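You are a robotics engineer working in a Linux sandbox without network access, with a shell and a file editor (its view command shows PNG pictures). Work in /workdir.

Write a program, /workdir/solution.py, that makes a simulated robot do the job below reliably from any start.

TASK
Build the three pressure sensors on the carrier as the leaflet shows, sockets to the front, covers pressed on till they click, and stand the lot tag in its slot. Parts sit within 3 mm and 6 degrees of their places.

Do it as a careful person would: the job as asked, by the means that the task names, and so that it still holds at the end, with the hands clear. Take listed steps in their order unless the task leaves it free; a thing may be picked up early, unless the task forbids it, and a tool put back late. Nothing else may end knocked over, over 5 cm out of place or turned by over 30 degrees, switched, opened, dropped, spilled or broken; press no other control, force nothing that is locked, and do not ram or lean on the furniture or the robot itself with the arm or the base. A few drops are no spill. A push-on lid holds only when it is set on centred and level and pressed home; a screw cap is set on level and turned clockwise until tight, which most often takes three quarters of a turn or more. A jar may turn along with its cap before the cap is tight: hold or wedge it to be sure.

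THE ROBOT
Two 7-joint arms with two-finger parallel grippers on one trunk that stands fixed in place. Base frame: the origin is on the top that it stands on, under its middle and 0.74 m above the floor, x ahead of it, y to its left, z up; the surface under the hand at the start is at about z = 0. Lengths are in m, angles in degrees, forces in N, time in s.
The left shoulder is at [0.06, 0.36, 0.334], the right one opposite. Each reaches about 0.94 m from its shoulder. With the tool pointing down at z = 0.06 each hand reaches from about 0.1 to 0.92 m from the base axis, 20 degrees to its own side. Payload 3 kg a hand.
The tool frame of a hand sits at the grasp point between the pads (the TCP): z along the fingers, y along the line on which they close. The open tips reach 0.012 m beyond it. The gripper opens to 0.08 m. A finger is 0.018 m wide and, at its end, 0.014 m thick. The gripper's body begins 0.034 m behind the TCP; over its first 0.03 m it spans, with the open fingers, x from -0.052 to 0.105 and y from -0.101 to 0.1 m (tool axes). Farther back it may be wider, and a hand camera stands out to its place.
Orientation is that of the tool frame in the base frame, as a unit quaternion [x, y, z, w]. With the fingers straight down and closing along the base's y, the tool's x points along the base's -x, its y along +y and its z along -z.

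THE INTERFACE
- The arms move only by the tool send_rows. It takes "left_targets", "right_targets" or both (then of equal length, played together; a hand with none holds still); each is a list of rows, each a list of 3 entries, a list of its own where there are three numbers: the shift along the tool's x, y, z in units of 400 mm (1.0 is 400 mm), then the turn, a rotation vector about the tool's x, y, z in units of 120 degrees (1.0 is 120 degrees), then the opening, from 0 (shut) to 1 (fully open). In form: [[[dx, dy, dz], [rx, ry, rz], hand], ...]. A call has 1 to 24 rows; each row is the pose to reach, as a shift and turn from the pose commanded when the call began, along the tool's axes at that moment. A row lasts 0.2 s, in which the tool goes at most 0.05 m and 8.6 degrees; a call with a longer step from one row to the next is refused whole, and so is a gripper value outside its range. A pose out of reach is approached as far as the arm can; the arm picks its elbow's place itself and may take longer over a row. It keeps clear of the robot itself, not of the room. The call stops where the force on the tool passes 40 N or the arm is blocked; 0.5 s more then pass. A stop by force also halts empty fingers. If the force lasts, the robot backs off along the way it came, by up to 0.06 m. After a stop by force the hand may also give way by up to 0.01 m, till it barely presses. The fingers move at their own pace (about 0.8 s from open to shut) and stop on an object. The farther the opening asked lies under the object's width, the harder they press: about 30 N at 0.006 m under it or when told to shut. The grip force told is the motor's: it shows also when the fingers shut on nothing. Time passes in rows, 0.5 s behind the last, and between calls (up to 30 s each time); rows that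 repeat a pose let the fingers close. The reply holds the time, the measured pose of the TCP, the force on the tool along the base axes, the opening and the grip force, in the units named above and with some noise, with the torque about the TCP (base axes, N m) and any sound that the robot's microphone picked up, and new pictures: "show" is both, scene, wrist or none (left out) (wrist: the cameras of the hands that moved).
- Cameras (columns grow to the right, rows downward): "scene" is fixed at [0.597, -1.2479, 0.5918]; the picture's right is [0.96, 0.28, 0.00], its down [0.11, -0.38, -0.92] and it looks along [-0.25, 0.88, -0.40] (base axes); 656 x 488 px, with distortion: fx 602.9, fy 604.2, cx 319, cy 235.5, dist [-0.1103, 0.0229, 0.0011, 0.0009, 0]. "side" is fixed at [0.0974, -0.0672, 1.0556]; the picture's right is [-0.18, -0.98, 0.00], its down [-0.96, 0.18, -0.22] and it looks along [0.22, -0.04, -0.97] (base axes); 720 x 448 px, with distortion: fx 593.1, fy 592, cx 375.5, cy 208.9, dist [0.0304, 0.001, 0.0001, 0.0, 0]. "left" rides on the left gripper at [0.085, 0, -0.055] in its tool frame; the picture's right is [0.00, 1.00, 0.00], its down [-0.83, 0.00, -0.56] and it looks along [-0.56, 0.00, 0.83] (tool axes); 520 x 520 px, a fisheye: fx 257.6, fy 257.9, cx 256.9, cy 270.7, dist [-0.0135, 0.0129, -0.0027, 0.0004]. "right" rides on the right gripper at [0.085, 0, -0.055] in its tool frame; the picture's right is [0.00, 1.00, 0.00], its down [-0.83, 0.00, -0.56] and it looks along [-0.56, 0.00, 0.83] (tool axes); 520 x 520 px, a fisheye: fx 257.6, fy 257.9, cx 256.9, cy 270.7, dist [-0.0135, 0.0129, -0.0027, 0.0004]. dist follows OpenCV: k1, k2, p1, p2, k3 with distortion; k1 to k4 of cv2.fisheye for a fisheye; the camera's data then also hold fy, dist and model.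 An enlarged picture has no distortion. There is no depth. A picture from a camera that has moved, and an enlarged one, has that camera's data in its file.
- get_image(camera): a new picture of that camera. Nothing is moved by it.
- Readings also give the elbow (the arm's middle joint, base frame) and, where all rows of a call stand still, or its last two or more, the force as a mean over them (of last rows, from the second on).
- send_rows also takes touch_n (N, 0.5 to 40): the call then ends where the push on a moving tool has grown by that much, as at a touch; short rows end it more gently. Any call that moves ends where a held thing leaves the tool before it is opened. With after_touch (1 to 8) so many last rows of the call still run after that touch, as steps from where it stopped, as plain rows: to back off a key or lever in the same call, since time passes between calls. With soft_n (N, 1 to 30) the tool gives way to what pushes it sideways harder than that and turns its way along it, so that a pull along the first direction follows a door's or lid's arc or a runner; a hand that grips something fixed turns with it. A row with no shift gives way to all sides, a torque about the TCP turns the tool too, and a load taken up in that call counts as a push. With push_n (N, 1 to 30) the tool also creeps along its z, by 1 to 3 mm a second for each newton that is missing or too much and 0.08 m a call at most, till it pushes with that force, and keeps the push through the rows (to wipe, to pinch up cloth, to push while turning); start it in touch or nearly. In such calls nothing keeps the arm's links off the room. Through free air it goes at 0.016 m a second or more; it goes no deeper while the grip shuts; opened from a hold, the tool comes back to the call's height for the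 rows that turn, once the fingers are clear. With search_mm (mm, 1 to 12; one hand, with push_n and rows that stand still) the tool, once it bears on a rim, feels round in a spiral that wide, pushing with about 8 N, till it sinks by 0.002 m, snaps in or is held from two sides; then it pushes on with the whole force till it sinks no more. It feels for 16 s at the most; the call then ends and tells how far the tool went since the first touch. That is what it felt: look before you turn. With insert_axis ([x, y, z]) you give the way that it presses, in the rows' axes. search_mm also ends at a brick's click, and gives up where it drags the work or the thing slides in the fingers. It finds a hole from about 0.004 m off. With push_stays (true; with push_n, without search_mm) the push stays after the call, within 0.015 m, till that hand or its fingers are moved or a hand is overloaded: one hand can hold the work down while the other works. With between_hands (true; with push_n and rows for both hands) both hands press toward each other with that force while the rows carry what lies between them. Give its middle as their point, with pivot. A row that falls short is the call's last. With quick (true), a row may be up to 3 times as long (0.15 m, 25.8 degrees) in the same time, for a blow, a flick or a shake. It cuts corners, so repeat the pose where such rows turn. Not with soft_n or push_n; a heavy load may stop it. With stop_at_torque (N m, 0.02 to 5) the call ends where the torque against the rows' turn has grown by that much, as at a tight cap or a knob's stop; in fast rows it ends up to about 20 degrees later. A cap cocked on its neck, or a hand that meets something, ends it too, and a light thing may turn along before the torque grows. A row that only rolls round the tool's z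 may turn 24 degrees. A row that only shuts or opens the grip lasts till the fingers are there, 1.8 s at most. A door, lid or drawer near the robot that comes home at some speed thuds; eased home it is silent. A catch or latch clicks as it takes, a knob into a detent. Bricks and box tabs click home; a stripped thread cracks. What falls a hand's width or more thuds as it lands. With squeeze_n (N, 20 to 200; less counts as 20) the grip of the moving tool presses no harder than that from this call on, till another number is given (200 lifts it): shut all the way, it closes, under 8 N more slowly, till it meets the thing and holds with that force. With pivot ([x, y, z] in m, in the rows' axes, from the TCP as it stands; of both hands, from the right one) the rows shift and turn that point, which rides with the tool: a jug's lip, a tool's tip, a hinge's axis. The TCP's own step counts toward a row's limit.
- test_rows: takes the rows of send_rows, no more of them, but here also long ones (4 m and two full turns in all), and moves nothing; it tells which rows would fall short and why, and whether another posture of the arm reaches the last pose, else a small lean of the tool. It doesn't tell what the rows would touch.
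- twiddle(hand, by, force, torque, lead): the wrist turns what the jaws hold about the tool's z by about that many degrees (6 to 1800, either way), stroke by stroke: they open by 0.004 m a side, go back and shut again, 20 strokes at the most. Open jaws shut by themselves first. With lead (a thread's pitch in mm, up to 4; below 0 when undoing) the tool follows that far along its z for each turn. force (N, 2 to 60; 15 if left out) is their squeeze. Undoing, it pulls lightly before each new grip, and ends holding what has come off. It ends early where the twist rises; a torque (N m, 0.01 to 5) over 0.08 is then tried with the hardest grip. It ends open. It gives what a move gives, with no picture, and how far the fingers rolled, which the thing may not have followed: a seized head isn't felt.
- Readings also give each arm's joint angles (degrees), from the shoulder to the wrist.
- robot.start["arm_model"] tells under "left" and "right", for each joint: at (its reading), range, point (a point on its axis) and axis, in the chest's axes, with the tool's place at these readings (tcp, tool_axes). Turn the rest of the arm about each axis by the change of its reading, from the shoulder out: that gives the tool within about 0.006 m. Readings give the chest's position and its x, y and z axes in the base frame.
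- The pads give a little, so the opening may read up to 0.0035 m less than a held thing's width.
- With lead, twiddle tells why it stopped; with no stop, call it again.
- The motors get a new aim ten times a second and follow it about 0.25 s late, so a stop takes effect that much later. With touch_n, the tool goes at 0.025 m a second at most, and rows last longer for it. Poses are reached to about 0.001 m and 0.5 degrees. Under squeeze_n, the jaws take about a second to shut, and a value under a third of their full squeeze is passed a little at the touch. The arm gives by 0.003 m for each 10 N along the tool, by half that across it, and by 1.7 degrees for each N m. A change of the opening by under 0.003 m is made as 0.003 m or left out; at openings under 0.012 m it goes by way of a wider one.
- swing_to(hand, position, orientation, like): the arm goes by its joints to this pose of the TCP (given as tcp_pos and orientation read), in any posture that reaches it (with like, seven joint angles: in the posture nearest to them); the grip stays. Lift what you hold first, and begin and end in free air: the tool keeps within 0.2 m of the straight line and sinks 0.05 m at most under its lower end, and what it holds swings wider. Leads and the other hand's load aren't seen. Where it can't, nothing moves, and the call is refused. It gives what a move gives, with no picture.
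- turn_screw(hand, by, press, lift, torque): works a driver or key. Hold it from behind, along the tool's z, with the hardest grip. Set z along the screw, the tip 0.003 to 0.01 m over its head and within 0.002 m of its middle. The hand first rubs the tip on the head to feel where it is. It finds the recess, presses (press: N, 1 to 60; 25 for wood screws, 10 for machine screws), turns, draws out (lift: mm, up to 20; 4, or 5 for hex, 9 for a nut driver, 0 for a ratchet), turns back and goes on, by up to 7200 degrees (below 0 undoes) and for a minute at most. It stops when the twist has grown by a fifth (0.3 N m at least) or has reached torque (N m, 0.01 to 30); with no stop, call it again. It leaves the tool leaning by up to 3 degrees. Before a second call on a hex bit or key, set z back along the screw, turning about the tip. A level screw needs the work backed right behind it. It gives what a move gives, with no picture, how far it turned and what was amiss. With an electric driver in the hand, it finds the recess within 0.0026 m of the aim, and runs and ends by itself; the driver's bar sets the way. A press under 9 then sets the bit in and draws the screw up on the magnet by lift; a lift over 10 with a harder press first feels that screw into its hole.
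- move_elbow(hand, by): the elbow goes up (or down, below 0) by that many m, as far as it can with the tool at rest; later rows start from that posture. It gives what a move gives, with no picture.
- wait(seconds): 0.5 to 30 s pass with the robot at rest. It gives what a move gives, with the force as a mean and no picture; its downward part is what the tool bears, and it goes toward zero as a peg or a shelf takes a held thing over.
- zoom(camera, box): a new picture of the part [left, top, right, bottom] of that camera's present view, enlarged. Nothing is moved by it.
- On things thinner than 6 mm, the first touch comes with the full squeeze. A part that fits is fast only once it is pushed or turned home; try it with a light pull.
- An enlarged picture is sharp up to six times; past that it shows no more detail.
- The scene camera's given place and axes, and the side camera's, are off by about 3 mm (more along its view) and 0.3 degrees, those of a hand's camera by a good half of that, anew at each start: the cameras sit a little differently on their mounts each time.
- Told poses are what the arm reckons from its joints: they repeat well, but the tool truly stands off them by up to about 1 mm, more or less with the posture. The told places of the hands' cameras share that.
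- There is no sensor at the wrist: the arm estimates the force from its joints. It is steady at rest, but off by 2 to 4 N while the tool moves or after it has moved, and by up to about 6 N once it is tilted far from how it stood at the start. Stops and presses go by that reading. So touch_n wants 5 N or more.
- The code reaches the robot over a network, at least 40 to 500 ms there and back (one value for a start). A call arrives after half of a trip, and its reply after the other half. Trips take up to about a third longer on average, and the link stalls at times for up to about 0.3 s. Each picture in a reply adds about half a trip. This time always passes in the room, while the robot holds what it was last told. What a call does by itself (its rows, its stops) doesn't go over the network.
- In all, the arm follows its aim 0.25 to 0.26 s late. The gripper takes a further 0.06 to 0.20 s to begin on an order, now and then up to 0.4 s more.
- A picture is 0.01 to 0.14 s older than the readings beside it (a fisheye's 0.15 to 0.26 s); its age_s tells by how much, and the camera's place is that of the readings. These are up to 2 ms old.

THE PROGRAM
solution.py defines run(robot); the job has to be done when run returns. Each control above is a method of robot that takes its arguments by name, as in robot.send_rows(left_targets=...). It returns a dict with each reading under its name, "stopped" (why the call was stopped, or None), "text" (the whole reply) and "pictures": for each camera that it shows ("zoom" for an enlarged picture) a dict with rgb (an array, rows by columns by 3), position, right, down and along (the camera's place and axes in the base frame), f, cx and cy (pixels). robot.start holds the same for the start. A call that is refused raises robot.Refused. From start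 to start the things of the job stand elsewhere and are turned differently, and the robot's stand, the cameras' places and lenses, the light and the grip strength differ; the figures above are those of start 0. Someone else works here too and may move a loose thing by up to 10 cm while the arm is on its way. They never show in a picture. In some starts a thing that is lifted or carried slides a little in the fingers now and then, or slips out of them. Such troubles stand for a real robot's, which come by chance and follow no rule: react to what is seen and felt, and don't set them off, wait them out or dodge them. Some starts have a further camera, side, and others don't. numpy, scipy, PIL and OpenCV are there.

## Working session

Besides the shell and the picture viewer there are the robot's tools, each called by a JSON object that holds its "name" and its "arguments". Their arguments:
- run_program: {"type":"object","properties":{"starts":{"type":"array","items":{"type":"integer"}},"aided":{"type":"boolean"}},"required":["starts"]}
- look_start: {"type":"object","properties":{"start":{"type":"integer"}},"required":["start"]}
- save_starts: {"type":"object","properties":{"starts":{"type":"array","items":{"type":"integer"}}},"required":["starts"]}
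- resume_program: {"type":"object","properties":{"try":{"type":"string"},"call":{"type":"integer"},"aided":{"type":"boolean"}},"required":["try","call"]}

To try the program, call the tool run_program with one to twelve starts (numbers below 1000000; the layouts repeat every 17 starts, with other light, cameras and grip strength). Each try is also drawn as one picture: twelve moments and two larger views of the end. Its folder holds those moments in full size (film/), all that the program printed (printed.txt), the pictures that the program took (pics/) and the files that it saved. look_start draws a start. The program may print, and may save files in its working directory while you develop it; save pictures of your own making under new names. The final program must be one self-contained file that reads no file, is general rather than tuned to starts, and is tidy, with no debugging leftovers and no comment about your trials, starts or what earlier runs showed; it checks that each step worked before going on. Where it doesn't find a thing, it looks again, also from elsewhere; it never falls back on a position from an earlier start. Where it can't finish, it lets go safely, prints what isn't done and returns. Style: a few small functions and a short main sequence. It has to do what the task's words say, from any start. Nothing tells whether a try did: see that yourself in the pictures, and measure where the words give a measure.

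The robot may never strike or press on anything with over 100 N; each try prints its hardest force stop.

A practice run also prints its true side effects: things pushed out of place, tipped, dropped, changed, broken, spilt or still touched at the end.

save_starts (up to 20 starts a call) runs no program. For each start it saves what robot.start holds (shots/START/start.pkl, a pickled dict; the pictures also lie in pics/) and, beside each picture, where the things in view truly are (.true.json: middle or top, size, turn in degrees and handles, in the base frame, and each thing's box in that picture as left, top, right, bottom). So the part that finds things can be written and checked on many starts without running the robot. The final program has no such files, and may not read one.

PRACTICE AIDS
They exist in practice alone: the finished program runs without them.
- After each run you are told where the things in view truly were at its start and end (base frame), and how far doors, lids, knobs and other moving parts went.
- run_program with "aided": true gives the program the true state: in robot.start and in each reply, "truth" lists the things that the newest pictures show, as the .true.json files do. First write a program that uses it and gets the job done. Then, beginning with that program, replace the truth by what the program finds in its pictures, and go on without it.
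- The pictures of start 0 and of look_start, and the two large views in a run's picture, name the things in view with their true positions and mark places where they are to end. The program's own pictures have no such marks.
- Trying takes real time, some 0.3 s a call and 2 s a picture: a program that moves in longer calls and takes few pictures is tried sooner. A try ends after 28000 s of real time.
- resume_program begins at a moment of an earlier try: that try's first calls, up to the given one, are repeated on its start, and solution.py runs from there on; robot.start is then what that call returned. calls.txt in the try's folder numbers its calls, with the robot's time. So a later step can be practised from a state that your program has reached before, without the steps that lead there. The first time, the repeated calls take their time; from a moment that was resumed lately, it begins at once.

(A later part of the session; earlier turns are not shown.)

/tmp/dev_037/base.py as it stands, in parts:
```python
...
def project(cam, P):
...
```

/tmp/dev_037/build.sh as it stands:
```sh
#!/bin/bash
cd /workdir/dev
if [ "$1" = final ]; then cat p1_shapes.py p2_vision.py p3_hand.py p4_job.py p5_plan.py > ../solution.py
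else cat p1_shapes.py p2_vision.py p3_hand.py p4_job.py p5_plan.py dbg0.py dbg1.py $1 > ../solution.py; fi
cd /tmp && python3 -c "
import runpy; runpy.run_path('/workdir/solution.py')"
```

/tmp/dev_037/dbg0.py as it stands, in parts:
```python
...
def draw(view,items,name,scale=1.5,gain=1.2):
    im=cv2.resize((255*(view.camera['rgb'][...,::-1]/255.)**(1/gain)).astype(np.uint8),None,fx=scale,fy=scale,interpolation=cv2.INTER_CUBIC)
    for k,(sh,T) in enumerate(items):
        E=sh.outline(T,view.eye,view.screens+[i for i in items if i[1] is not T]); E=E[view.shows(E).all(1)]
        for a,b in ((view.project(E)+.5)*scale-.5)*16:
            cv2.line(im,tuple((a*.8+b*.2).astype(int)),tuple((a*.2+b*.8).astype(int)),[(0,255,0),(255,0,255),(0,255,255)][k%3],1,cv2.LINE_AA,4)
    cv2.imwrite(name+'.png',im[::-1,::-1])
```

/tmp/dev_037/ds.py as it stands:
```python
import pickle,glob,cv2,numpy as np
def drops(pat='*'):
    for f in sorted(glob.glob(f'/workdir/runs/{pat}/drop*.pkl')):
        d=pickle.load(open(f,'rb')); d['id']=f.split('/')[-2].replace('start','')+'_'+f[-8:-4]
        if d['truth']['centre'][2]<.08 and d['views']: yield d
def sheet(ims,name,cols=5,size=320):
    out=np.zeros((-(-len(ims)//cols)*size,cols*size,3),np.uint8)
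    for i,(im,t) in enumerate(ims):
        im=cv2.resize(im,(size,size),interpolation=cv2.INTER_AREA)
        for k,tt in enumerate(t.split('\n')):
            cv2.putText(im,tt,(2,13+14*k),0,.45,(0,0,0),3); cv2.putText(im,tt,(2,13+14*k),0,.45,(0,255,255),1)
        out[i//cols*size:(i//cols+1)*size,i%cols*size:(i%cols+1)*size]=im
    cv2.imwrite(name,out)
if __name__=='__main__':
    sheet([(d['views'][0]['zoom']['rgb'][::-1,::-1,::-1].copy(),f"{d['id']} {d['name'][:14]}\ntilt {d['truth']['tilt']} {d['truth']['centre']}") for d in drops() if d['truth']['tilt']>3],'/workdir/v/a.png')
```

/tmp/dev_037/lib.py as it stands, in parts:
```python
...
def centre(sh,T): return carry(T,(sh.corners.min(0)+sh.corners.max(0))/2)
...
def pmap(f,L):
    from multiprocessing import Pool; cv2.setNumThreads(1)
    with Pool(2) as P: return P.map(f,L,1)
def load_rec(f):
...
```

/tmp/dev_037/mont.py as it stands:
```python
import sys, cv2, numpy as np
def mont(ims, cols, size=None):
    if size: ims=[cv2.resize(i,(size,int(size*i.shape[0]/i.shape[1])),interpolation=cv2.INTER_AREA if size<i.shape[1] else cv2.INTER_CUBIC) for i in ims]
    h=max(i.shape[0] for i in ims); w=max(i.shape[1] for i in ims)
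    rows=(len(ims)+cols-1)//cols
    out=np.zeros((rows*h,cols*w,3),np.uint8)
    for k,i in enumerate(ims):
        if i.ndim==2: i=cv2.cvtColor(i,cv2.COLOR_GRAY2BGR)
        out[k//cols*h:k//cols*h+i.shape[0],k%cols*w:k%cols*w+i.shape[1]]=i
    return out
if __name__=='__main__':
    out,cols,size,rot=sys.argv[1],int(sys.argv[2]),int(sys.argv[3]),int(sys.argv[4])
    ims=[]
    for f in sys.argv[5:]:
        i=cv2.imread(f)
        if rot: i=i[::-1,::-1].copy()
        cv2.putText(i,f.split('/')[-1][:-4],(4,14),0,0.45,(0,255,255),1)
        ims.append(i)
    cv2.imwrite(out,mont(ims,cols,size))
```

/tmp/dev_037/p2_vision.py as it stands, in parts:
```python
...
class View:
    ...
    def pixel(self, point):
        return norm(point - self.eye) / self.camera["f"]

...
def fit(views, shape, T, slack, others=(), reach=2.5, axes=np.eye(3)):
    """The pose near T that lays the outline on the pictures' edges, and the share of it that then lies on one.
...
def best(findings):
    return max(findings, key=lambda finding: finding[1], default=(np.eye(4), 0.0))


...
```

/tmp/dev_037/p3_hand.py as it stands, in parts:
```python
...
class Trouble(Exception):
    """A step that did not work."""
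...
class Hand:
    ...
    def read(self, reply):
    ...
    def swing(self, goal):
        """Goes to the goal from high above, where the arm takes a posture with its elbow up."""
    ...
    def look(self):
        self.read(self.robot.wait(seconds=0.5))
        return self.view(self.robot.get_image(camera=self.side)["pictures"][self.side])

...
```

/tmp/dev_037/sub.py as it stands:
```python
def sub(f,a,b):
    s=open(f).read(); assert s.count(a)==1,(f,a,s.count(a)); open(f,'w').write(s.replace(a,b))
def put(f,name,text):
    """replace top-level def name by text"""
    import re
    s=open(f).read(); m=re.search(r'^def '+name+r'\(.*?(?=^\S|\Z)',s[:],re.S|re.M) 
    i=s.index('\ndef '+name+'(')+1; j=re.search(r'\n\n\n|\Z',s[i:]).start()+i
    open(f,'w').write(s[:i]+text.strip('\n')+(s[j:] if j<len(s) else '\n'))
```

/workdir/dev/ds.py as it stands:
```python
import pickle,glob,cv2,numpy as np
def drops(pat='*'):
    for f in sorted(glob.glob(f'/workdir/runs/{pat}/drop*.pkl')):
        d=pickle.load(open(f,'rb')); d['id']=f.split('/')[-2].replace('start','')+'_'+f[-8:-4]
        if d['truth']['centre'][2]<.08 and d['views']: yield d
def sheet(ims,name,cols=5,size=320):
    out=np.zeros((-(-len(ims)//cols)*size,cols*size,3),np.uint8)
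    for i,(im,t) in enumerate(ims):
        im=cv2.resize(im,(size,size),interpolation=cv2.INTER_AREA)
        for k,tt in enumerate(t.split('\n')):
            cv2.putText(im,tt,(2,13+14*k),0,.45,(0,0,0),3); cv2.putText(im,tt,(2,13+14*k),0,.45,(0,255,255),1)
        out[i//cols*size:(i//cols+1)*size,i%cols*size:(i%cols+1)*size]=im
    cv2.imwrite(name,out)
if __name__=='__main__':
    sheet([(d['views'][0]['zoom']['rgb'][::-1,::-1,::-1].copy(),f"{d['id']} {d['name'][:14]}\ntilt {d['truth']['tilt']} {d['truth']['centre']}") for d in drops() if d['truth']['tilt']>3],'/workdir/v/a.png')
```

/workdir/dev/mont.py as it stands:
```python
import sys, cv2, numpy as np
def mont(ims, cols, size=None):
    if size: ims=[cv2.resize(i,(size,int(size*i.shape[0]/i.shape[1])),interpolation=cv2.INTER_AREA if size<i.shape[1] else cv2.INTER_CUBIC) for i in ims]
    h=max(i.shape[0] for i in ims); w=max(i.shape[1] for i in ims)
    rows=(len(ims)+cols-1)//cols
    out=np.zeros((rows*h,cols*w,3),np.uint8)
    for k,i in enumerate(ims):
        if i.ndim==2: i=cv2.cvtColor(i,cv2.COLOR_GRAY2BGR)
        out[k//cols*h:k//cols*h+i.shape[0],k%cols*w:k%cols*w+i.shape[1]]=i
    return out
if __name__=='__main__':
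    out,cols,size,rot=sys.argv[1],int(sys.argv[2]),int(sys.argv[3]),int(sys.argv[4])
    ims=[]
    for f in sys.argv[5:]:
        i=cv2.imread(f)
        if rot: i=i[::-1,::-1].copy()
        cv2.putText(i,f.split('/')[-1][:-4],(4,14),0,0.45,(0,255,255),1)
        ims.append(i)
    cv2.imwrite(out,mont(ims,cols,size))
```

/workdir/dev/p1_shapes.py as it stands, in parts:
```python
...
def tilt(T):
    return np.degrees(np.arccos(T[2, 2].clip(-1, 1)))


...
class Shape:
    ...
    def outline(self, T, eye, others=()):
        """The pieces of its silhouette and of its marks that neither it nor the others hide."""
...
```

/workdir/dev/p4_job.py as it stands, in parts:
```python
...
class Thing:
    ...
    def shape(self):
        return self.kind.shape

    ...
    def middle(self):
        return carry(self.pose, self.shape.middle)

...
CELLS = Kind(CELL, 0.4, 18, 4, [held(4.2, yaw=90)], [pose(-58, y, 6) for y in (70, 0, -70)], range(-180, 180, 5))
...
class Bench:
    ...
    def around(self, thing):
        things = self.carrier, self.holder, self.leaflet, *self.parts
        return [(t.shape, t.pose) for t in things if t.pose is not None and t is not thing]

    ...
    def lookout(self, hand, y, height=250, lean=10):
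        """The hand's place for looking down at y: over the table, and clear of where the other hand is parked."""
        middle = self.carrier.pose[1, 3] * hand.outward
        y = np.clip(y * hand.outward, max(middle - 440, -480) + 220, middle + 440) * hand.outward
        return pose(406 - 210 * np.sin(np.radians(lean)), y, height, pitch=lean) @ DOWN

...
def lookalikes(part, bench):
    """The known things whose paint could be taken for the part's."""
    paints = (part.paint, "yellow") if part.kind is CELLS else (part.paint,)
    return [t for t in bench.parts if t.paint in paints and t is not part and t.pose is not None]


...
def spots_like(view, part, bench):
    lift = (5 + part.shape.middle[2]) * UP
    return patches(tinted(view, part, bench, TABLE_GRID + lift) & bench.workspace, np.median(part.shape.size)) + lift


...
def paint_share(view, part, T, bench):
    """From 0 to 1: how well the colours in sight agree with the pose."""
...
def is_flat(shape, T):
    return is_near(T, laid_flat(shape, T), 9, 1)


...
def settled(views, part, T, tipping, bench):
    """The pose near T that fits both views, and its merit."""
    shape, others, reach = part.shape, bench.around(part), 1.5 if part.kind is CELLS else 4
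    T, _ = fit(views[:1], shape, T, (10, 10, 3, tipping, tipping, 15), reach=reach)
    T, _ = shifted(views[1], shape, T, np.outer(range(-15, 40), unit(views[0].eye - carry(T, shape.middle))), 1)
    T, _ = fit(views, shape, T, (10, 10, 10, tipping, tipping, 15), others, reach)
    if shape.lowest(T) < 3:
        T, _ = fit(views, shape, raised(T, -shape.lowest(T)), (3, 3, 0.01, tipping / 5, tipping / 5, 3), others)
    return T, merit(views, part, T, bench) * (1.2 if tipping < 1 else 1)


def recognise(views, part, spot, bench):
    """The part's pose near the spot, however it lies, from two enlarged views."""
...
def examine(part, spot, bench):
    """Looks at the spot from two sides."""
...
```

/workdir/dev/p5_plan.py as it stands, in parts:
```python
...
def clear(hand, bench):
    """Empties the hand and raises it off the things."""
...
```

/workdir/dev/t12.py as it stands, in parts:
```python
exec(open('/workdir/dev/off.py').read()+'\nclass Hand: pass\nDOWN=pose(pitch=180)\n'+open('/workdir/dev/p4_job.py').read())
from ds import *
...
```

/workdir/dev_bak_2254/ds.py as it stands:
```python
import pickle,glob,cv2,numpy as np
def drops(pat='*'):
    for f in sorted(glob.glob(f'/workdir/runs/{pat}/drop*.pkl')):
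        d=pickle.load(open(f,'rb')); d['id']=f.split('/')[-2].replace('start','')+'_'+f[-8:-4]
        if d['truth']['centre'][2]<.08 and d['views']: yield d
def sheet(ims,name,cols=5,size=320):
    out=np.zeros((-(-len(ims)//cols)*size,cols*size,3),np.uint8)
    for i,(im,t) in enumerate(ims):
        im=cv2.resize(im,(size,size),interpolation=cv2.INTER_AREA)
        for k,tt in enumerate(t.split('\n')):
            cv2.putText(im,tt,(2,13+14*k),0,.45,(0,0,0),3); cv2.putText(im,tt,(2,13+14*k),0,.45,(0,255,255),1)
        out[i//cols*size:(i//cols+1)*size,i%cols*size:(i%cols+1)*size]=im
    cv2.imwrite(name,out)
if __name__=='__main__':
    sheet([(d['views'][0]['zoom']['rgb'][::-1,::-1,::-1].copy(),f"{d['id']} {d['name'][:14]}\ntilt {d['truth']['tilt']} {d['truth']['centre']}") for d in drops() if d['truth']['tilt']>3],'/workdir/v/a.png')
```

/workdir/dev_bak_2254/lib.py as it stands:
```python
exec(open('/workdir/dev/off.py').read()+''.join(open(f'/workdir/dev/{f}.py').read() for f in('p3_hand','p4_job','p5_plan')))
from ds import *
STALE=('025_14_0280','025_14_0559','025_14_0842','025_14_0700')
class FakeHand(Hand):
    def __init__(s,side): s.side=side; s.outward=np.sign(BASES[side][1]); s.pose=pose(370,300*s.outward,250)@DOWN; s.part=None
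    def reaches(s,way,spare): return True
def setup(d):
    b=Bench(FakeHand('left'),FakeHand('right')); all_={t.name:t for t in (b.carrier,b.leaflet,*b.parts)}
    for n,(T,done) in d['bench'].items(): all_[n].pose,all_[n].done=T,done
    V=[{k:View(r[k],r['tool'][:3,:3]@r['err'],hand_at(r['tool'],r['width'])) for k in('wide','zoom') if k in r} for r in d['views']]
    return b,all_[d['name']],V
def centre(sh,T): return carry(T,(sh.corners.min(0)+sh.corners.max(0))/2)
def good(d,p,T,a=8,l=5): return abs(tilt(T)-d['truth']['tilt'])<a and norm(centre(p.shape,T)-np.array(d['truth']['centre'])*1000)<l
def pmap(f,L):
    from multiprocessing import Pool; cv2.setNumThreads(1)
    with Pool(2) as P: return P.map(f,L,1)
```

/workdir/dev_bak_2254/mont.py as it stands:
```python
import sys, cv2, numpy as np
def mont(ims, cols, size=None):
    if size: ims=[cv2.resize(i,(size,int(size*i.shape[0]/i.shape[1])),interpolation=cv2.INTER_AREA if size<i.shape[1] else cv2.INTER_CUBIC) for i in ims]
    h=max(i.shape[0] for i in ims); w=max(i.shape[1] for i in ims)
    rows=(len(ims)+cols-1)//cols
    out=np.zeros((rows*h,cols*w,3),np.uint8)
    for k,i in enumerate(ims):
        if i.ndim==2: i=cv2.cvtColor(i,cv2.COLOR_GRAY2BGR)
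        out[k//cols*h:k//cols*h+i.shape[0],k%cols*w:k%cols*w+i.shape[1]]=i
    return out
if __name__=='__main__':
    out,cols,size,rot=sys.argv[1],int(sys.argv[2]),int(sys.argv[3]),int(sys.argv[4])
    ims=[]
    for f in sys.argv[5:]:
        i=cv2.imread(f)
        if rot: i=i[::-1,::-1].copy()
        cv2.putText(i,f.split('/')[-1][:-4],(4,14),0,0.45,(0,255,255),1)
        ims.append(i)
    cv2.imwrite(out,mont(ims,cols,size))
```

```bash
cd /workdir; cat /tmp/bash_jobs.1000/af76c6ef56ed/stdout /tmp/bash_jobs.1000/af76c6ef56ed/stderr; grep -n "weakness\|laid_flat" dev/p5_plan.py; grep -n "enough of that" dev/p4_job.py
```

```text
132 mean time 14.241368290149804
POS weak or wrong
  029_2/0165 cell of  0.44>0.40 t0/0 [2.0, -0.0, -0.0] 
  029_2/0311 cell of  0.46>0.41 t0/0 [2.0, -0.0, -1.0] 
  029_4/0166 cell of  0.42>0.28 t7/0 [1.0, -2.0, -0.0] 
  029_4/0310 cell of  0.43>0.23 t0/0 [0.0, -2.0, -0.0] 
  030_2/0129 cell of  0.65>0.70 t28/0 [0.0, -1.0, 2.0] WRONG
  030_2/0186 cell of  0.49>0.47 t10/0 [3.0, 2.0, 2.0] WRONG
  030_2/0506 cell of  0.64>0.66 t27/0 [0.0, -0.0, 2.0] WRONG
  037_10/0137 black ho 0.48>0.63 t82/98 [-2.0, -1.0, 0.0] WRONG
  037_10/0814 lot tag 0.22>0.35 t13/13 [-1.0, -0.0, 1.0] 
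  037_11/0187 cell of  0.06>0.28 t90/90 [0.0, 0.0, 0.0] 
  037_11/0195 cell of  0.12>0.28 t90/90 [0.0, -0.0, 0.0] 
  037_11/0328 cell of  0.13>0.27 t90/90 [0.0, 0.0, 0.0] 
  037_11/0336 cell of  0.08>0.23 t90/90 [1.0, 0.0, 0.0] 
  037_11/0477 cell of  0.04>0.30 t90/90 [-0.0, -0.0, 0.0] 
  037_11/0485 cell of  0.09>0.27 t90/90 [0.0, 0.0, 0.0] 
  037_11/1517 cell of  0.06>0.28 t90/90 [1.0, 1.0, 0.0] 
  037_11/1659 cell of  0.07>0.25 t90/90 [1.0, 1.0, 0.0] 
  037_11/1720 cell of  0.27>0.48 t90/90 [-1.0, 1.0, 0.0] 
  037_11/1728 cell of  0.11>0.23 t90/90 [1.0, 1.0, 0.0] 
  037_11/1811 cell of  0.08>0.27 t90/90 [1.0, 1.0, 0.0] 
  037_11/2541 lot tag 0.17>0.49 t90/90 [1.0, 0.0, -0.0] 
  037_11/2676 lot tag 0.28>0.48 t90/90 [1.0, -1.0, -0.0] 
  037_11/2798 lot tag 0.11>0.50 t90/90 [0.0, -1.0, -0.0] 
  037_7/0864 lot tag 0.42>0.46 t90/90 [0.0, -0.0, -0.0] 
  037_8/0490 lot tag 0.45>0.46 t0/0 [-0.0, 2.0, 0.0] 
NEG false
  028_2/0066 blue hou 0.09>0.20 t90/0 [30.0, -3.0, 27.0]
  030_4/0382 white co 0.21>0.21 t180/10 [-64.0, -66.0, -24.0]
  037_10/0169 black ho 0.13>0.13 t84/98 [362.0, -311.0, 25.0]
  037_10/0185 black ho 0.06>0.17 t0/98 [226.0, 89.0, -15.0]
  037_11/2174 yellow b 0.17>0.15 t67/0 [-41.0, -209.0, 37.0]
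  037_11/2603 lot tag 0.08>0.21 t90/90 [14.0, 3.0, -0.0]
  037_7/0599 yellow b 0.09>0.12 t180/39 [-23.0, -3.0, 5.0]
pos quantiles [0.23 0.28 0.63 1.14]

real	15m42.186s
user	30m49.893s
sys	0m0.651s
66:                    weakness = 60 / min(15, norm(np.ptp(touched, axis=0))) + 25 / (0.5 + tips - touched[:, 2].min())
67:                    yield np.array([x, 0, tips - 12]), touched.mean(0), weakness
84:                for place, touch, weakness in pad_places(carry(inv(frame) @ T, points), frame[2, :3], floor + sink - middle[2]):
88:                        cost = (landings(shape, inv(tool) @ T)[0].min() + weakness + 0.3 * lever + 0.15 * abs(lean)
306:            T = laid_flat(part.shape, part.pose)
349:    """Measures anew where the part is to go, if enough of that is in sight."""
```

```bash
cd /workdir; cat > dev/t33.py <<'E'
exec(open('/workdir/dev/lib.py').read())
_s=settled; L=[]
def settled(*a):
    r=_s(*a); L.append((r,a[3])); return r
def case(a):
    L.clear(); d,b,p,V=load_rec(f'/workdir/runs/{a}.pkl'); T,m=recognise(V,p,d['spot'],b); c=np.array(d['t']['centre'])*1000
    out=[f"{a} true tilt {d['t']['tilt']} c {c} was t{tilt(d['result'][0]):.0f}"]; ims=[]
    fl=max((l for l in L if l[1]<1),key=lambda l:l[0][1])[0]; fr=max((l for l in L if l[1]>1),key=lambda l:l[0][1])[0]
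    for T,m in (fl,fr):
        o=b.around(p); s=''
        for v in V:
            U,q=fit([v],p.shape,T,(1,1,.01,.01,.01,.5),o,1.5); s+=f" | q {q:.2f} n {len(v.outline(p.shape,U,o)[0])} d {norm(U[:3,3]-T[:3,3]):.1f} col {paint_share(v,p,T,b):.2f}"
            im=draw(v,[(p.shape,U)],3); uv=(np.array(v.rgb.shape[1::-1])-v.project(c))*3; h=int(3*max(22,p.shape.size.max()*.8)/v.pixel(c)); im=cv2.copyMakeBorder(im,h,h,h,h,0); x,y=uv.astype(int)
            ims.append(cv2.resize(im[y:y+2*h,x:x+2*h],(280,280),interpolation=cv2.INTER_AREA))
        out.append(f"   m {m:.2f} t {tilt(T):.0f} e {(centre(p.shape,T)-c).round(1)}"+s)
    return '\n'.join(out),ims
R=pmap(case,sys.argv[1:]); [print(r[0]) for r in R]; cv2.imwrite('/workdir/v/a.png',mont([i for r in R for i in r[1]],4))
E
rm -f v/a.png; python3 dev/t33.py 030_start2/rec0129 029_start4/rec0166 037_start11/rec0187 037_start10/rec0137
```

```text
030_start2/rec0129 true tilt 0 c [ 163. -313.   10.] was t27
   m 0.53 t 0 e [-1.   1.3 -2.1] | q 0.55 n 43 d 0.2 col 1.00 | q 0.57 n 43 d 0.1 col 1.00
   m 0.70 t 28 e [ 0.4 -0.5  2.5] | q 0.68 n 55 d 0.1 col 1.00 | q 0.61 n 50 d 0.2 col 1.00
029_start4/rec0166 true tilt 0 c [ 197. -347.   10.] was t0
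   m 0.22 t 0 e [ 0.5 -1.8  0.1] | q 0.52 n 56 d 0.2 col 1.00 | q 0.43 n 51 d 0.2 col 0.00
   m 0.28 t 7 e [ 0.6 -2.  -0.4] | q 0.57 n 46 d 0.2 col 1.00 | q 0.45 n 45 d 0.1 col 0.50
037_start11/rec0187 true tilt 90 c [ 355. -252.    9.] was t141
   m 0.28 t 90 e [0.5 0.  0.1] | q 0.53 n 34 d 0.8 col 1.00 | q 0.52 n 34 d 1.0 col 1.00
   m 0.04 t 84 e [0.8 0.7 0.4] | q 0.39 n 37 d 0.6 col 1.00 | q 0.45 n 42 d 0.6 col 1.00
037_start10/rec0137 true tilt 98 c [202. 205.  29.] was t82
   m -0.00 t 90 e [-3.2 -1.2 -5. ] | q 0.32 n 60 d 0.3 col 1.00 | q 0.26 n 40 d 0.3 col 1.00
   m 0.63 t 82 e [-1.5 -0.8  0.3] | q 0.88 n 52 d 0.6 col 1.00 | q 0.60 n 69 d 0.2 col 1.00
```

View /workdir/v/a.png

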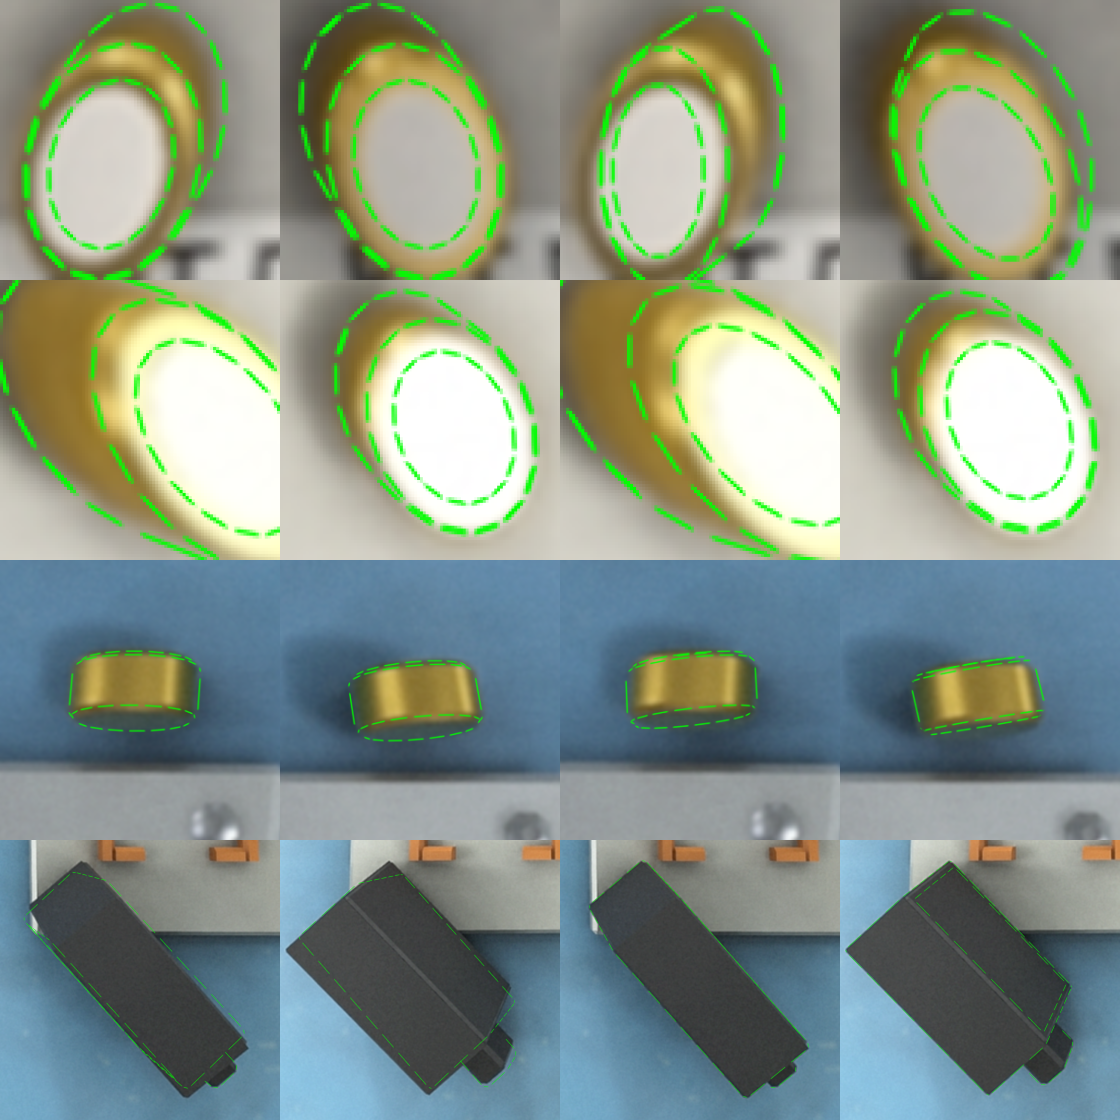

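```bash
cd /workdir; cat > /tmp/e.py <<'E'
import sys; sys.path.insert(0,'/workdir/dev')
from sub import *
f='/workdir/dev/p4_job.py'
sub(f,'(1.2 if tipping < 1 else 1)','(1.25 if is_flat(shape, T) else 0.9)')
put(f,'likely_spots' if 0 else 'search','''
def likely_spots(part, bench):
    """Where the part may be: near where it was last seen, then all over the table. Looks round as far as is needed."""
    hand = part.hand
    last = [] if part.pose is None else [np.append(part.middle[:2], 8 + part.shape.middle[2])]
    for y in [spot[1] for spot in last] + [y * hand.outward for y in (150, 450, -200)]:
        hand.swing(bench.lookout(hand, y))
        spots = list(spots_like(hand.look(), part, bench))
        near = [spot for spot in spots[:12] if last and norm(spot - last[0]) < 70]
        yield from near[:2] + last + spots[:6] + [t.middle for t in lookalikes(part, bench) if t.kind is not CELLS]


def search(part, bench):
    seen, findings = [], []
    for spot in likely_spots(part, bench):
        if all(norm(spot - other) > 22 for other in seen):
            seen.append(spot)
            findings.append(examine(part, spot, bench))
            if findings[-1][1] > 0.42:
                break
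    T, worth = best(findings)
    if worth < 0.15:
        raise Trouble("it is nowhere to be seen")
    part.pose = T
''')
E
python3 /tmp/e.py; dev/build.sh drop.py; sed -n '/^def likely_spots/,/^def sight(/p' dev/p4_job.py | head -5
```

```text
def likely_spots(part, bench):
    """Where the part may be: near where it was last seen, then all over the table. Looks round as far as is needed."""
    hand = part.hand
    last = [] if part.pose is None else [np.append(part.middle[:2], 8 + part.shape.middle[2])]
    for y in [spot[1] for spot in last] + [y * hand.outward for y in (150, 450, -200)]:
```

{"name": "run_program", "arguments": {"starts": [11,9,12,14], "aided": true}}

```text
start 11: the program ran to its end; ended at 1441 s after 886 calls; force stops 0; side effects: none; picture: runs/038_start11/film.png
truly, at the start (base frame, m): lot tag middle [0.386, -0.42, 0.027], turned -70.0 degrees; white sensor housing middle [0.153, 0.227, 0.014], turned -118.0 degrees; pressure cell middle [0.223, -0.403, 0.01], turned -70.0 degrees; red sensor board middle [0.347, -0.512, 0.02], turned -70.0 degrees; black sensor housing middle [0.267, 0.212, 0.014], turned -65.0 degrees; pressure cell middle [0.246, -0.469, 0.01], turned -70.0 degrees; green sensor board middle [0.298, -0.372, 0.02], turned -70.0 degrees; blue sensor housing middle [0.211, 0.104, 0.014], turned -66.0 degrees; pressure cell middle [0.27, -0.535, 0.01], turned -70.0 degrees; yellow sensor board middle [0.323, -0.442, 0.02], turned -70.0 degrees; white sensor cover middle [0.304, 0.35, 0.005], turned -95.0 degrees; black sensor cover middle [0.397, 0.081, 0.005], turned -83.0 degrees; blue sensor cover middle [0.387, 0.177, 0.005], turned -95.0 degrees; leaflet middle [0.622, -0.234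, 0.133], turned -86.0 degrees; sensor parts holder middle [0.301, -0.45, 0.008], turned -70.0 degrees
truly, at the end (base frame, m): lot tag middle [0.285, -0.254, 0.029], turned 0.0 degrees; white sensor housing middle [0.278, -0.015, 0.022], turned -90.0 degrees; pressure cell middle [0.285, -0.015, 0.016], turned -92.0 degrees; black sensor housing middle [0.278, -0.105, 0.022], turned -90.0 degrees; pressure cell middle [0.284, -0.105, 0.016], turned -84.0 degrees; green sensor board middle [0.284, -0.105, 0.028], turned -90.0 degrees; blue sensor housing middle [0.278, -0.195, 0.022], turned -90.0 degrees; yellow sensor board middle [0.284, -0.195, 0.028], turned -90.0 degrees; white sensor cover middle [0.285, -0.015, 0.034], turned -90.0 degrees; black sensor cover middle [0.285, -0.105, 0.034], turned -90.0 degrees; blue sensor cover middle [0.285, -0.195, 0.034], turned -90.0 degrees; sensor parts holder middle [0.301, -0.45, 0.008], turned -70.0 degrees; leaflet middle [0.622, -0.234, 0.133], turned -86.0 degrees
blue housing: it is not between the fingers
black housing: it is not between the fingers
white housing: it is not between the fingers
cell of the white housing: it is not between the fingers
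cell of the black housing: it is not between the fingers
cell of the blue housing: it is not between the fingers
cell of the blue housing: there was no room to grip it
cell of the blue housing: the left hand fell short
cell of the blue housing: the left hand fell short
cell of the blue housing: the left hand fell short
cell of the blue housing: the left hand fell short
cell of the blue housing: the left hand fell short
cell of the blue housing: the left hand fell short
cell of the blue housing: the left hand fell short
cell of the blue housing: the left hand fell short
GAVE UP the cell of the blue housing could not be put in
red board: it is not between the fingers
green board: it is not between the fingers
yellow board: it is not between the fingers
black cover: it is not between the fingers
lot tag: it is not between the fingers

start 9: the program ran to its end; ended at 1026 s after 616 calls; force stops 0; side effects: none; picture: runs/038_start9/film.png
truly, at the start (base frame, m): lot tag middle [0.391, -0.391, 0.027], turned -113.0 degrees; white sensor housing middle [0.199, 0.295, 0.014], turned -78.0 degrees; pressure cell middle [0.282, -0.269, 0.01], turned -113.0 degrees; red sensor board middle [0.3, -0.433, 0.02], turned -113.0 degrees; black sensor housing middle [0.223, 0.427, 0.014], turned -97.0 degrees; pressure cell middle [0.254, -0.334, 0.01], turned -113.0 degrees; green sensor board middle [0.358, -0.297, 0.02], turned -113.0 degrees; blue sensor housing middle [0.253, 0.221, 0.014], turned -90.0 degrees; pressure cell middle [0.227, -0.398, 0.01], turned -113.0 degrees; yellow sensor board middle [0.329, -0.365, 0.02], turned -113.0 degrees; white sensor cover middle [0.5, 0.32, 0.005], turned -96.0 degrees; black sensor cover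 middle [0.423, 0.131, 0.005], turned -94.0 degrees; blue sensor cover middle [0.382, 0.358, 0.005], turned -53.0 degrees; leaflet middle [0.636, 0.012, 0.133], turned -92.0 degrees; sensor parts holder middle [0.308, -0.356, 0.008], turned -113.0 degrees
truly, at the end (base frame, m): lot tag middle [0.285, -0.154, 0.029], turned 0.0 degrees; white sensor housing middle [0.278, 0.085, 0.022], turned -90.0 degrees; pressure cell middle [0.285, 0.084, 0.016], turned -106.0 degrees; red sensor board middle [0.285, 0.085, 0.028], turned -90.0 degrees; black sensor housing middle [0.278, -0.005, 0.022], turned -90.0 degrees; pressure cell middle [0.284, -0.005, 0.016], turned -120.0 degrees; green sensor board middle [0.284, -0.005, 0.028], turned -90.0 degrees; blue sensor housing middle [0.277, -0.095, 0.022], turned -90.0 degrees; pressure cell middle [0.285, -0.095, 0.016], turned -109.0 degrees; yellow sensor board middle [0.285, -0.095, 0.028], turned -90.0 degrees; white sensor cover middle [0.285, 0.085, 0.034], turned -90.0 degrees; black sensor cover middle [0.285, -0.005, 0.034], turned -90.0 degrees; blue sensor cover middle [0.284, -0.095, 0.034], turned -90.0 degrees; sensor parts holder middle [0.308, -0.356, 0.008], turned -113.0 degrees
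black housing: it is not between the fingers
cell of the white housing: it is not between the fingers
red board: it is not between the fingers
green board: it is not between the fingers
yellow board: it is not between the fingers
black cover: it is not between the fingers
blue cover: it is not between the fingers
lot tag: it is not between the fingers

start 12: the program ran to its end; ended at 724 s after 483 calls; force stops 0; side effects: none; picture: runs/038_start12/film.png
truly, at the start (base frame, m): lot tag middle [0.397, -0.23, 0.027], turned -63.0 degrees; white sensor housing middle [0.248, 0.409, 0.014], turned -85.0 degrees; pressure cell middle [0.233, -0.234, 0.01], turned -63.0 degrees; red sensor board middle [0.37, -0.326, 0.02], turned -63.0 degrees; black sensor housing middle [0.287, 0.521, 0.014], turned -71.0 degrees; pressure cell middle [0.265, -0.297, 0.01], turned -63.0 degrees; green sensor board middle [0.304, -0.194, 0.02], turned -63.0 degrees; blue sensor housing middle [0.138, 0.177, 0.014], turned -104.0 degrees; pressure cell middle [0.296, -0.359, 0.01], turned -63.0 degrees; yellow sensor board middle [0.337, -0.26, 0.02], turned -63.0 degrees; white sensor cover middle [0.422, 0.499, 0.005], turned -88.0 degrees; black sensor cover middle [0.42, 0.297, 0.005], turned -81.0 degrees; blue sensor cover middle [0.398, 0.403, 0.005], turned -66.0 degrees; leaflet middle [0.615, 0.036, 0.133], turned -84.0 degrees; sensor parts holder middle [0.317, -0.271, 0.008], turned -63.0 degrees
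truly, at the end (base frame, m): lot tag middle [0.283, -0.054, 0.034], turned 0.0 degrees; white sensor housing middle [0.278, 0.185, 0.022], turned -90.0 degrees; pressure cell middle [0.285, 0.185, 0.016], turned -80.0 degrees; red sensor board middle [0.285, 0.185, 0.028], turned -90.0 degrees; black sensor housing middle [0.278, 0.095, 0.022], turned -90.0 degrees; pressure cell middle [0.285, 0.095, 0.016], turned 41.0 degrees; green sensor board middle [0.285, 0.095, 0.028], turned -90.0 degrees; blue sensor housing middle [0.278, 0.006, 0.022], turned -90.0 degrees; pressure cell middle [0.285, 0.006, 0.016], turned -74.0 degrees; yellow sensor board middle [0.285, 0.006, 0.028], turned -90.0 degrees; white sensor cover middle [0.285, 0.185, 0.034], turned -90.0 degrees; black sensor cover middle [0.285, 0.095, 0.034], turned -90.0 degrees; blue sensor cover middle [0.285, 0.006, 0.034], turned -90.0 degrees; sensor parts holder middle [0.316, -0.271, 0.008], turned -63.0 degrees
black housing: it is not between the fingers
white housing: it is not between the fingers
cell of the white housing: it is not between the fingers
cell of the black housing: it is not between the fingers
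black cover: it is not between the fingers
black cover: the black housing is not where it was
blue cover: it is not between the fingers
lot tag: it is not between the fingers

start 14: the program ran to its end; ended at 932 s after 505 calls; force stops 0; side effects: none; picture: runs/038_start14/film.png
truly, at the start (base frame, m): lot tag middle [0.472, -0.266, 0.027], turned -94.0 degrees; white sensor housing middle [0.195, 0.412, 0.014], turned -84.0 degrees; pressure cell middle [0.329, -0.186, 0.01], turned -94.0 degrees; red sensor board middle [0.4, -0.336, 0.02], turned -94.0 degrees; black sensor housing middle [0.142, 0.489, 0.014], turned -81.0 degrees; pressure cell middle [0.324, -0.256, 0.01], turned -94.0 degrees; green sensor board middle [0.41, -0.188, 0.02], turned -94.0 degrees; blue sensor housing middle [0.26, 0.341, 0.014], turned -87.0 degrees; pressure cell middle [0.319, -0.326, 0.01], turned -94.0 degrees; yellow sensor board middle [0.405, -0.262, 0.02], turned -94.0 degrees; white sensor cover middle [0.515, 0.44, 0.005], turned -87.0 degrees; black sensor cover middle [0.438, 0.297, 0.005], turned -94.0 degrees; blue sensor cover middle [0.361, 0.46, 0.005], turned -62.0 degrees; leaflet middle [0.623, 0.113, 0.133], turned -95.0 degrees; sensor parts holder middle [0.382, -0.26, 0.008], turned -94.0 degrees
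truly, at the end (base frame, m): lot tag middle [0.285, -0.054, 0.029], turned -180.0 degrees; white sensor housing middle [0.278, 0.185, 0.022], turned -90.0 degrees; pressure cell middle [0.285, 0.186, 0.016], turned -97.0 degrees; red sensor board middle [0.285, 0.186, 0.028], turned -90.0 degrees; black sensor housing middle [0.278, 0.095, 0.022], turned -90.0 degrees; pressure cell middle [0.285, 0.095, 0.016], turned -95.0 degrees; green sensor board middle [0.285, 0.095, 0.028], turned -91.0 degrees; blue sensor housing middle [0.278, 0.005, 0.022], turned -90.0 degrees; pressure cell middle [0.285, 0.005, 0.016], turned -96.0 degrees; yellow sensor board middle [0.286, 0.005, 0.028], turned -90.0 degrees; white sensor cover middle [0.285, 0.185, 0.034], turned -90.0 degrees; black sensor cover middle [0.285, 0.095, 0.034], turned -90.0 degrees; blue sensor cover middle [0.285, 0.005, 0.034], turned -90.0 degrees; sensor parts holder middle [0.382, -0.26, 0.008], turned -94.0 degrees
cell of the blue housing: it is not between the fingers
red board: it is not between the fingers
yellow board: it is not between the fingers
white cover: it is not between the fingers
blue cover: it is not between the fingers
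lot tag: it is not between the fingers
```

```bash
cd /workdir; python3 dev/rep.py 038 | cut -c1-700; grep -n "SEAT\|lower\|load" runs/038_start12/log.txt | tail -6
```

```text
== 038_start9 t 1026s elbow max|y| [  -1 -409  650] c335 min z [ 321 -301  518] c251
  . 
  c76 FELL black hous r139/9:0.0 r180/9:0.01 r9/9:1.17 . . O3 
  c165 FELL cell white r0/0:1.03 . O4 . O5 . O2 
  c288 FELL red board r0/0:1.23 . 
  c332 FELL green board r79/0:-0.0 r0/0:1.17 . 
  c384 FELL yellow board r128/0:0.0 r0/0:1.26 . . [c466 take it is not between the fingers] r0/0:1.14 . 
  c518 FELL blue cover r1/0:0.94 . 
  c576 FELL lot tag r1/1:0.55 . 
  cpu 222 wall 877
== 038_start11 t 1441s elbow max|y| [ -49 -472  620] c550 min z [ 19  68 474] c452
  
  c60 FELL blue hous r7/8:1.4 . 
  c112 FELL black hous r12/12:1.34 . 
  c166 FELL white hous . O5 
  c189 FELL cell white r0/0:1.03 . O4 
  c235 FELL cell black r0/0:0.88 . 
  c286 FELL cell blue r180/169:0.32 r0/169:0.0 r106/169:0.0 r0/169:0.01 r74/0:0.0 r0/169:0.01 r90/169:0.0 r90/169:0.01 r34/0:0.0 r90/0:0.01 r63/169:0.01 r90/169:0.06 r111/169:0.0 r90/0:0.03 r90/0:0.01 O184 [c443 SLIDE left [370 334 330   0   0  10]] [c443 take there was no room to grip it] [c449 put_in the left hand fell short] [c452 put_in the left hand fell short] [c456 put_in the left hand fell short] [c460 put_in the left hand fell short] [c464 put_in the left hand fell short] [c468 put_in the left hand fell short] [c471 put_in the left hand fell short] [c475 put_in the left hand fell short] [c475 GAVE UP the cell of the blue housing could not be ] 
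  c489 FELL red board r0/10:0.04 r10/10:0.89 . O3 
  c547 FELL green board r1/0:1.12 O3 . 
  c612 FELL yellow board r4/4:0.64 O3 . . 
  c714 FELL black cover r0/0:1.27 . . 
  c799 FELL lot tag r17/18:0.37 r0/18:0.01 r78/18:-0.0 r0/18:0.0 r90/18:0.02 . 
  cpu 379 wall 1272
== 038_start12 t 724s elbow max|y| [193 442 621] c76 min z [ 164 -129  539] c186
  . 
  c79 FELL black hous r97/0:0.03 r0/0:1.94 . 
  c136 FELL white hous . O4 
  c156 FELL cell white r1/0:0.99 . O4 
  c202 FELL cell black r81/0:0.0 r22/0:0.0 r0/0:1.05 . O3 . . . . . 
  c399 FELL black cover [c406 sight_host the black housing is not where it was] . . 
  c439 FELL blue cover . 
  c471 FELL lot tag . 
  cpu 125 wall 606
== 038_start14 t 931s elbow max|y| [195 449 617] c76 min z [  -7 -101  521] c148
  [c44 survey cell of the blue housing MISSING] . . . . . r90/0:0.02 r11/0:0.0 r13/0:0.0 r0/0:1.1 O2 
  c203 FELL cell blue r0/0:1.04 . 
  c246 FELL red board r1/0:1.21 . . 
  c315 FELL yellow board . 
  c334 FELL white cover r10/11:0.62 O1 . . 
  c437 FELL blue cover . 
  c465 FELL lot tag r0/0:0.53 . 
  cpu 132 wall 738
145:670s c437  load [  0.9  -0.8 -13.9   0.1   0.3   0. ] 0.91 w 53.7 | est-true [ 0.6 -0.5  0.2] yaw 0.0 tilt 0
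148:672s c439   ! lower it is not between the fingers
150:678s c446  SEATED blue cover [ 0.3 -0.1 -0.4 -0.1  0.1  0. ] 0.94 | est-true [ 1.8 -0.5  0.6] yaw 0.0 tilt 0
156:709s c469  load [ -1.2  -0.6 -37.9   0.2   0.8   0.4] 0.91 w 49.3 | est-true [ 0.6  0.4 -0.1] yaw 90.0 tilt 0
159:711s c471   ! lower it is not between the fingers
161:716s c478  SEATED lot tag [ 1.   1.7  0.2  0.4 -0.1  0.5] 0.4 | est-true [ 0.8  1.5 -5. ] yaw 90.0 tilt 13
```

```bash
cd /workdir; awk '{c=substr($2,2)+0} c>=283 && c<=452' runs/038_start11/log.txt | grep -v "recog" | cut -c1-190; grep recog runs/038_start11/log.txt | sed -n 5p; sed -n '/c399/,/c420/p' runs/038_start12/log.txt | cut -c1-170; ls runs/038_start11/d0{29,30,43,44}*.png runs/038_start12/d04{06,78}*; rm -f v/a.png; python3 dev/mont.py v/a.png 3 500 0 runs/038_start12/d0478_seat.png runs/038_start12/d0406*.png runs/038_start11/d030*rec*.png runs/038_start11/d029*seat.png
```

```text
451s c285  load [ -0.2   0.1 -16.1 -90.1   0.3   2.1] 0.78 w 16.1 | est-true [0.2 0.9 0.3] yaw 16.0 tilt 0
451s c285  host [ 284.9 -194.6    8.2   -0.1    0.2    0.1] 0.87
453s c286     FELL cell of the blue housing [ 285. -194.   72.]
453s c286   ! lower it is not between the fingers
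458s c292  host [ 285.  -193.5    8.5   -0.2    0.2    0.1] 0.79
458s c292  NOT SEATED cell of the blue housing [-0.4 -0.7 43.9  0.2 -0.1 -0.1] 0.37 | est-true [-2.2 -0.3 42.1] yaw 221.0 tilt 169
750s c436  host [ 285.2 -194.     8.4   -0.3    0.2    0.1] 0.82
750s c436  NOT SEATED cell of the blue housing [   1.7    0.1   10.1  -38.1   -0.2 -179.9] 0.32 | est-true [-0.1  0.1 -0.3] yaw 221.0 tilt 169
758s c440  grip cell of the blue housing right OTHER land 184 tool [ 287 -191   31   92    0   35] w 18 25.231318853150533
771s c443  sight cell of the blue housing [ 287.2 -196.3   21.9  -38.3    0.  -180. ] 0.45 | est-true [ 0.2 -2.3 -0.3] yaw 221.0 tilt 169
771s c443   ! SLIDE left [370 334 330   0   0  10]
771s c443   ! take there was no room to grip it
771s c443  took cell of the blue housing w 80.0 None
795s c449   ! put_in the left hand fell short
798s c452   ! put_in the left hand fell short
473s c305  recog cell of the blue housing [ 284. -196.    9.] [ 286.9 -193.9   22.   -38.3    0.  -180. ] tilt 180 M 0.32 | est-true [-0.1  0.1 -0.3] yaw 221.0 tilt 169
630s c399     FELL black cover [286.  95.  70.]
630s c399   ! lower it is not between the fingers
636s c406   ! sight_host the black housing is not where it was
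636s c406  host [285.8  94.9   8.   -0.    0.1  -0. ] 0.34
636s c406  NOT SEATED black cover [-0.  -0.3 26.2 -0.3 -0.3  0. ] 0.34 | est-true [ 0.8 -0.4 26.6] yaw 0.0 tilt 0
640s c413  host [286.1  94.6   0.1   0.    0.1   0.1] 0.75
640s c413  SEATED black housing [-0.7  0.7  0.2  0.3  0.4 -0.1] 0.39 | est-true [0.5 0.2 0.3] yaw 0.0 tilt 0
644s c418  host [285.4  95.3   8.2   0.4   0.4  -0. ] 0.36
644s c418  SEATED black cover [ 0.4 -0.4  0.1 -0.2 -0.3  0.2] 0.93 | est-true [ 1.  -0.1  0.7] yaw 0.0 tilt 0
652s c424     send_rows ['heard: snap']
653s c425  press True
653s c426  grip blue cover left direct tool [398 401  14  24   0   0] w 55 74.6
658s c429  sight blue cover [398.6 401.7   0.   24.1  -0.    0. ] 0.86 | est-true [ 0.6 -1.3  0. ] yaw 24.0 tilt 0
664s c433  took blue cover w 53.7 [  0.1   0.  -14.4   0.   -0.    0. ]
670s c437  load [  0.9  -0.8 -13.9   0.1   0.3   0. ] 0.91 w 53.7 | est-true [ 0.6 -0.5  0.2] yaw 0.0 tilt 0
670s c437  host [286.5   4.8   8.3  -0.1   0.    0. ] 0.82
672s c439     FELL blue cover [286.   6.  70.]
672s c439   ! lower it is not between the fingers
678s c446  host [286.5   4.7   8.5   0.1   0.    0. ] 0.5
678s c446  SEATED blue cover [ 0.3 -0.1 -0.4 -0.1  0.1  0. ] 0.94 | est-true [ 1.8 -0.5  0.6] yaw 0.0 tilt 0
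688s c453     send_rows ['heard: snap']
688s c454  press True
694s c458  grip lot tag right direct tool [ 398 -230   44   27    0    0] w 50 70
698s c461  sight lot tag [ 398.  -229.9    6.    26.6    0.    -0. ] 0.92 | est-true [ 1.   0.1 -0. ] yaw 27.0 tilt 0
704s c465  took lot tag w 49.3 [ -0.3   0.  -38.1  -0.1   0.1   0.1]
709s c469  load [ -1.2  -0.6 -37.9   0.2   0.8   0.4] 0.91 w 49.3 | est-true [ 0.6  0.4 -0.1] yaw 90.0 tilt 0
709s c469  host [285.5  95.3   0.4  -0.    0.1   0.1] 0.79
711s c471     FELL lot tag [285. -53.  94.]
711s c471   ! lower it is not between the fingers
716s c478  host [284.8  95.6   0.1   0.2   0.1   0.1] 0.66
716s c478  SEATED lot tag [ 1.   1.7  0.2  0.4 -0.1  0.5] 0.4 | est-true [ 0.8  1.5 -5. ] yaw 90.0 tilt 13
724s c483 cpu 125 wall 606
runs/038_start11/d0292_host.png
runs/038_start11/d0292_seat.png
runs/038_start11/d0305_rec0.png
runs/038_start11/d0305_rec1.png
runs/038_start11/d0432_rec0.png
runs/038_start11/d0432_rec1.png
runs/038_start11/d0436_host.png
runs/038_start11/d0436_seat.png
runs/038_start11/d0443_sight.png
runs/038_start12/d0406_host.png
runs/038_start12/d0406_seat.png
runs/038_start12/d0478_host.png
runs/038_start12/d0478_seat.png
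```

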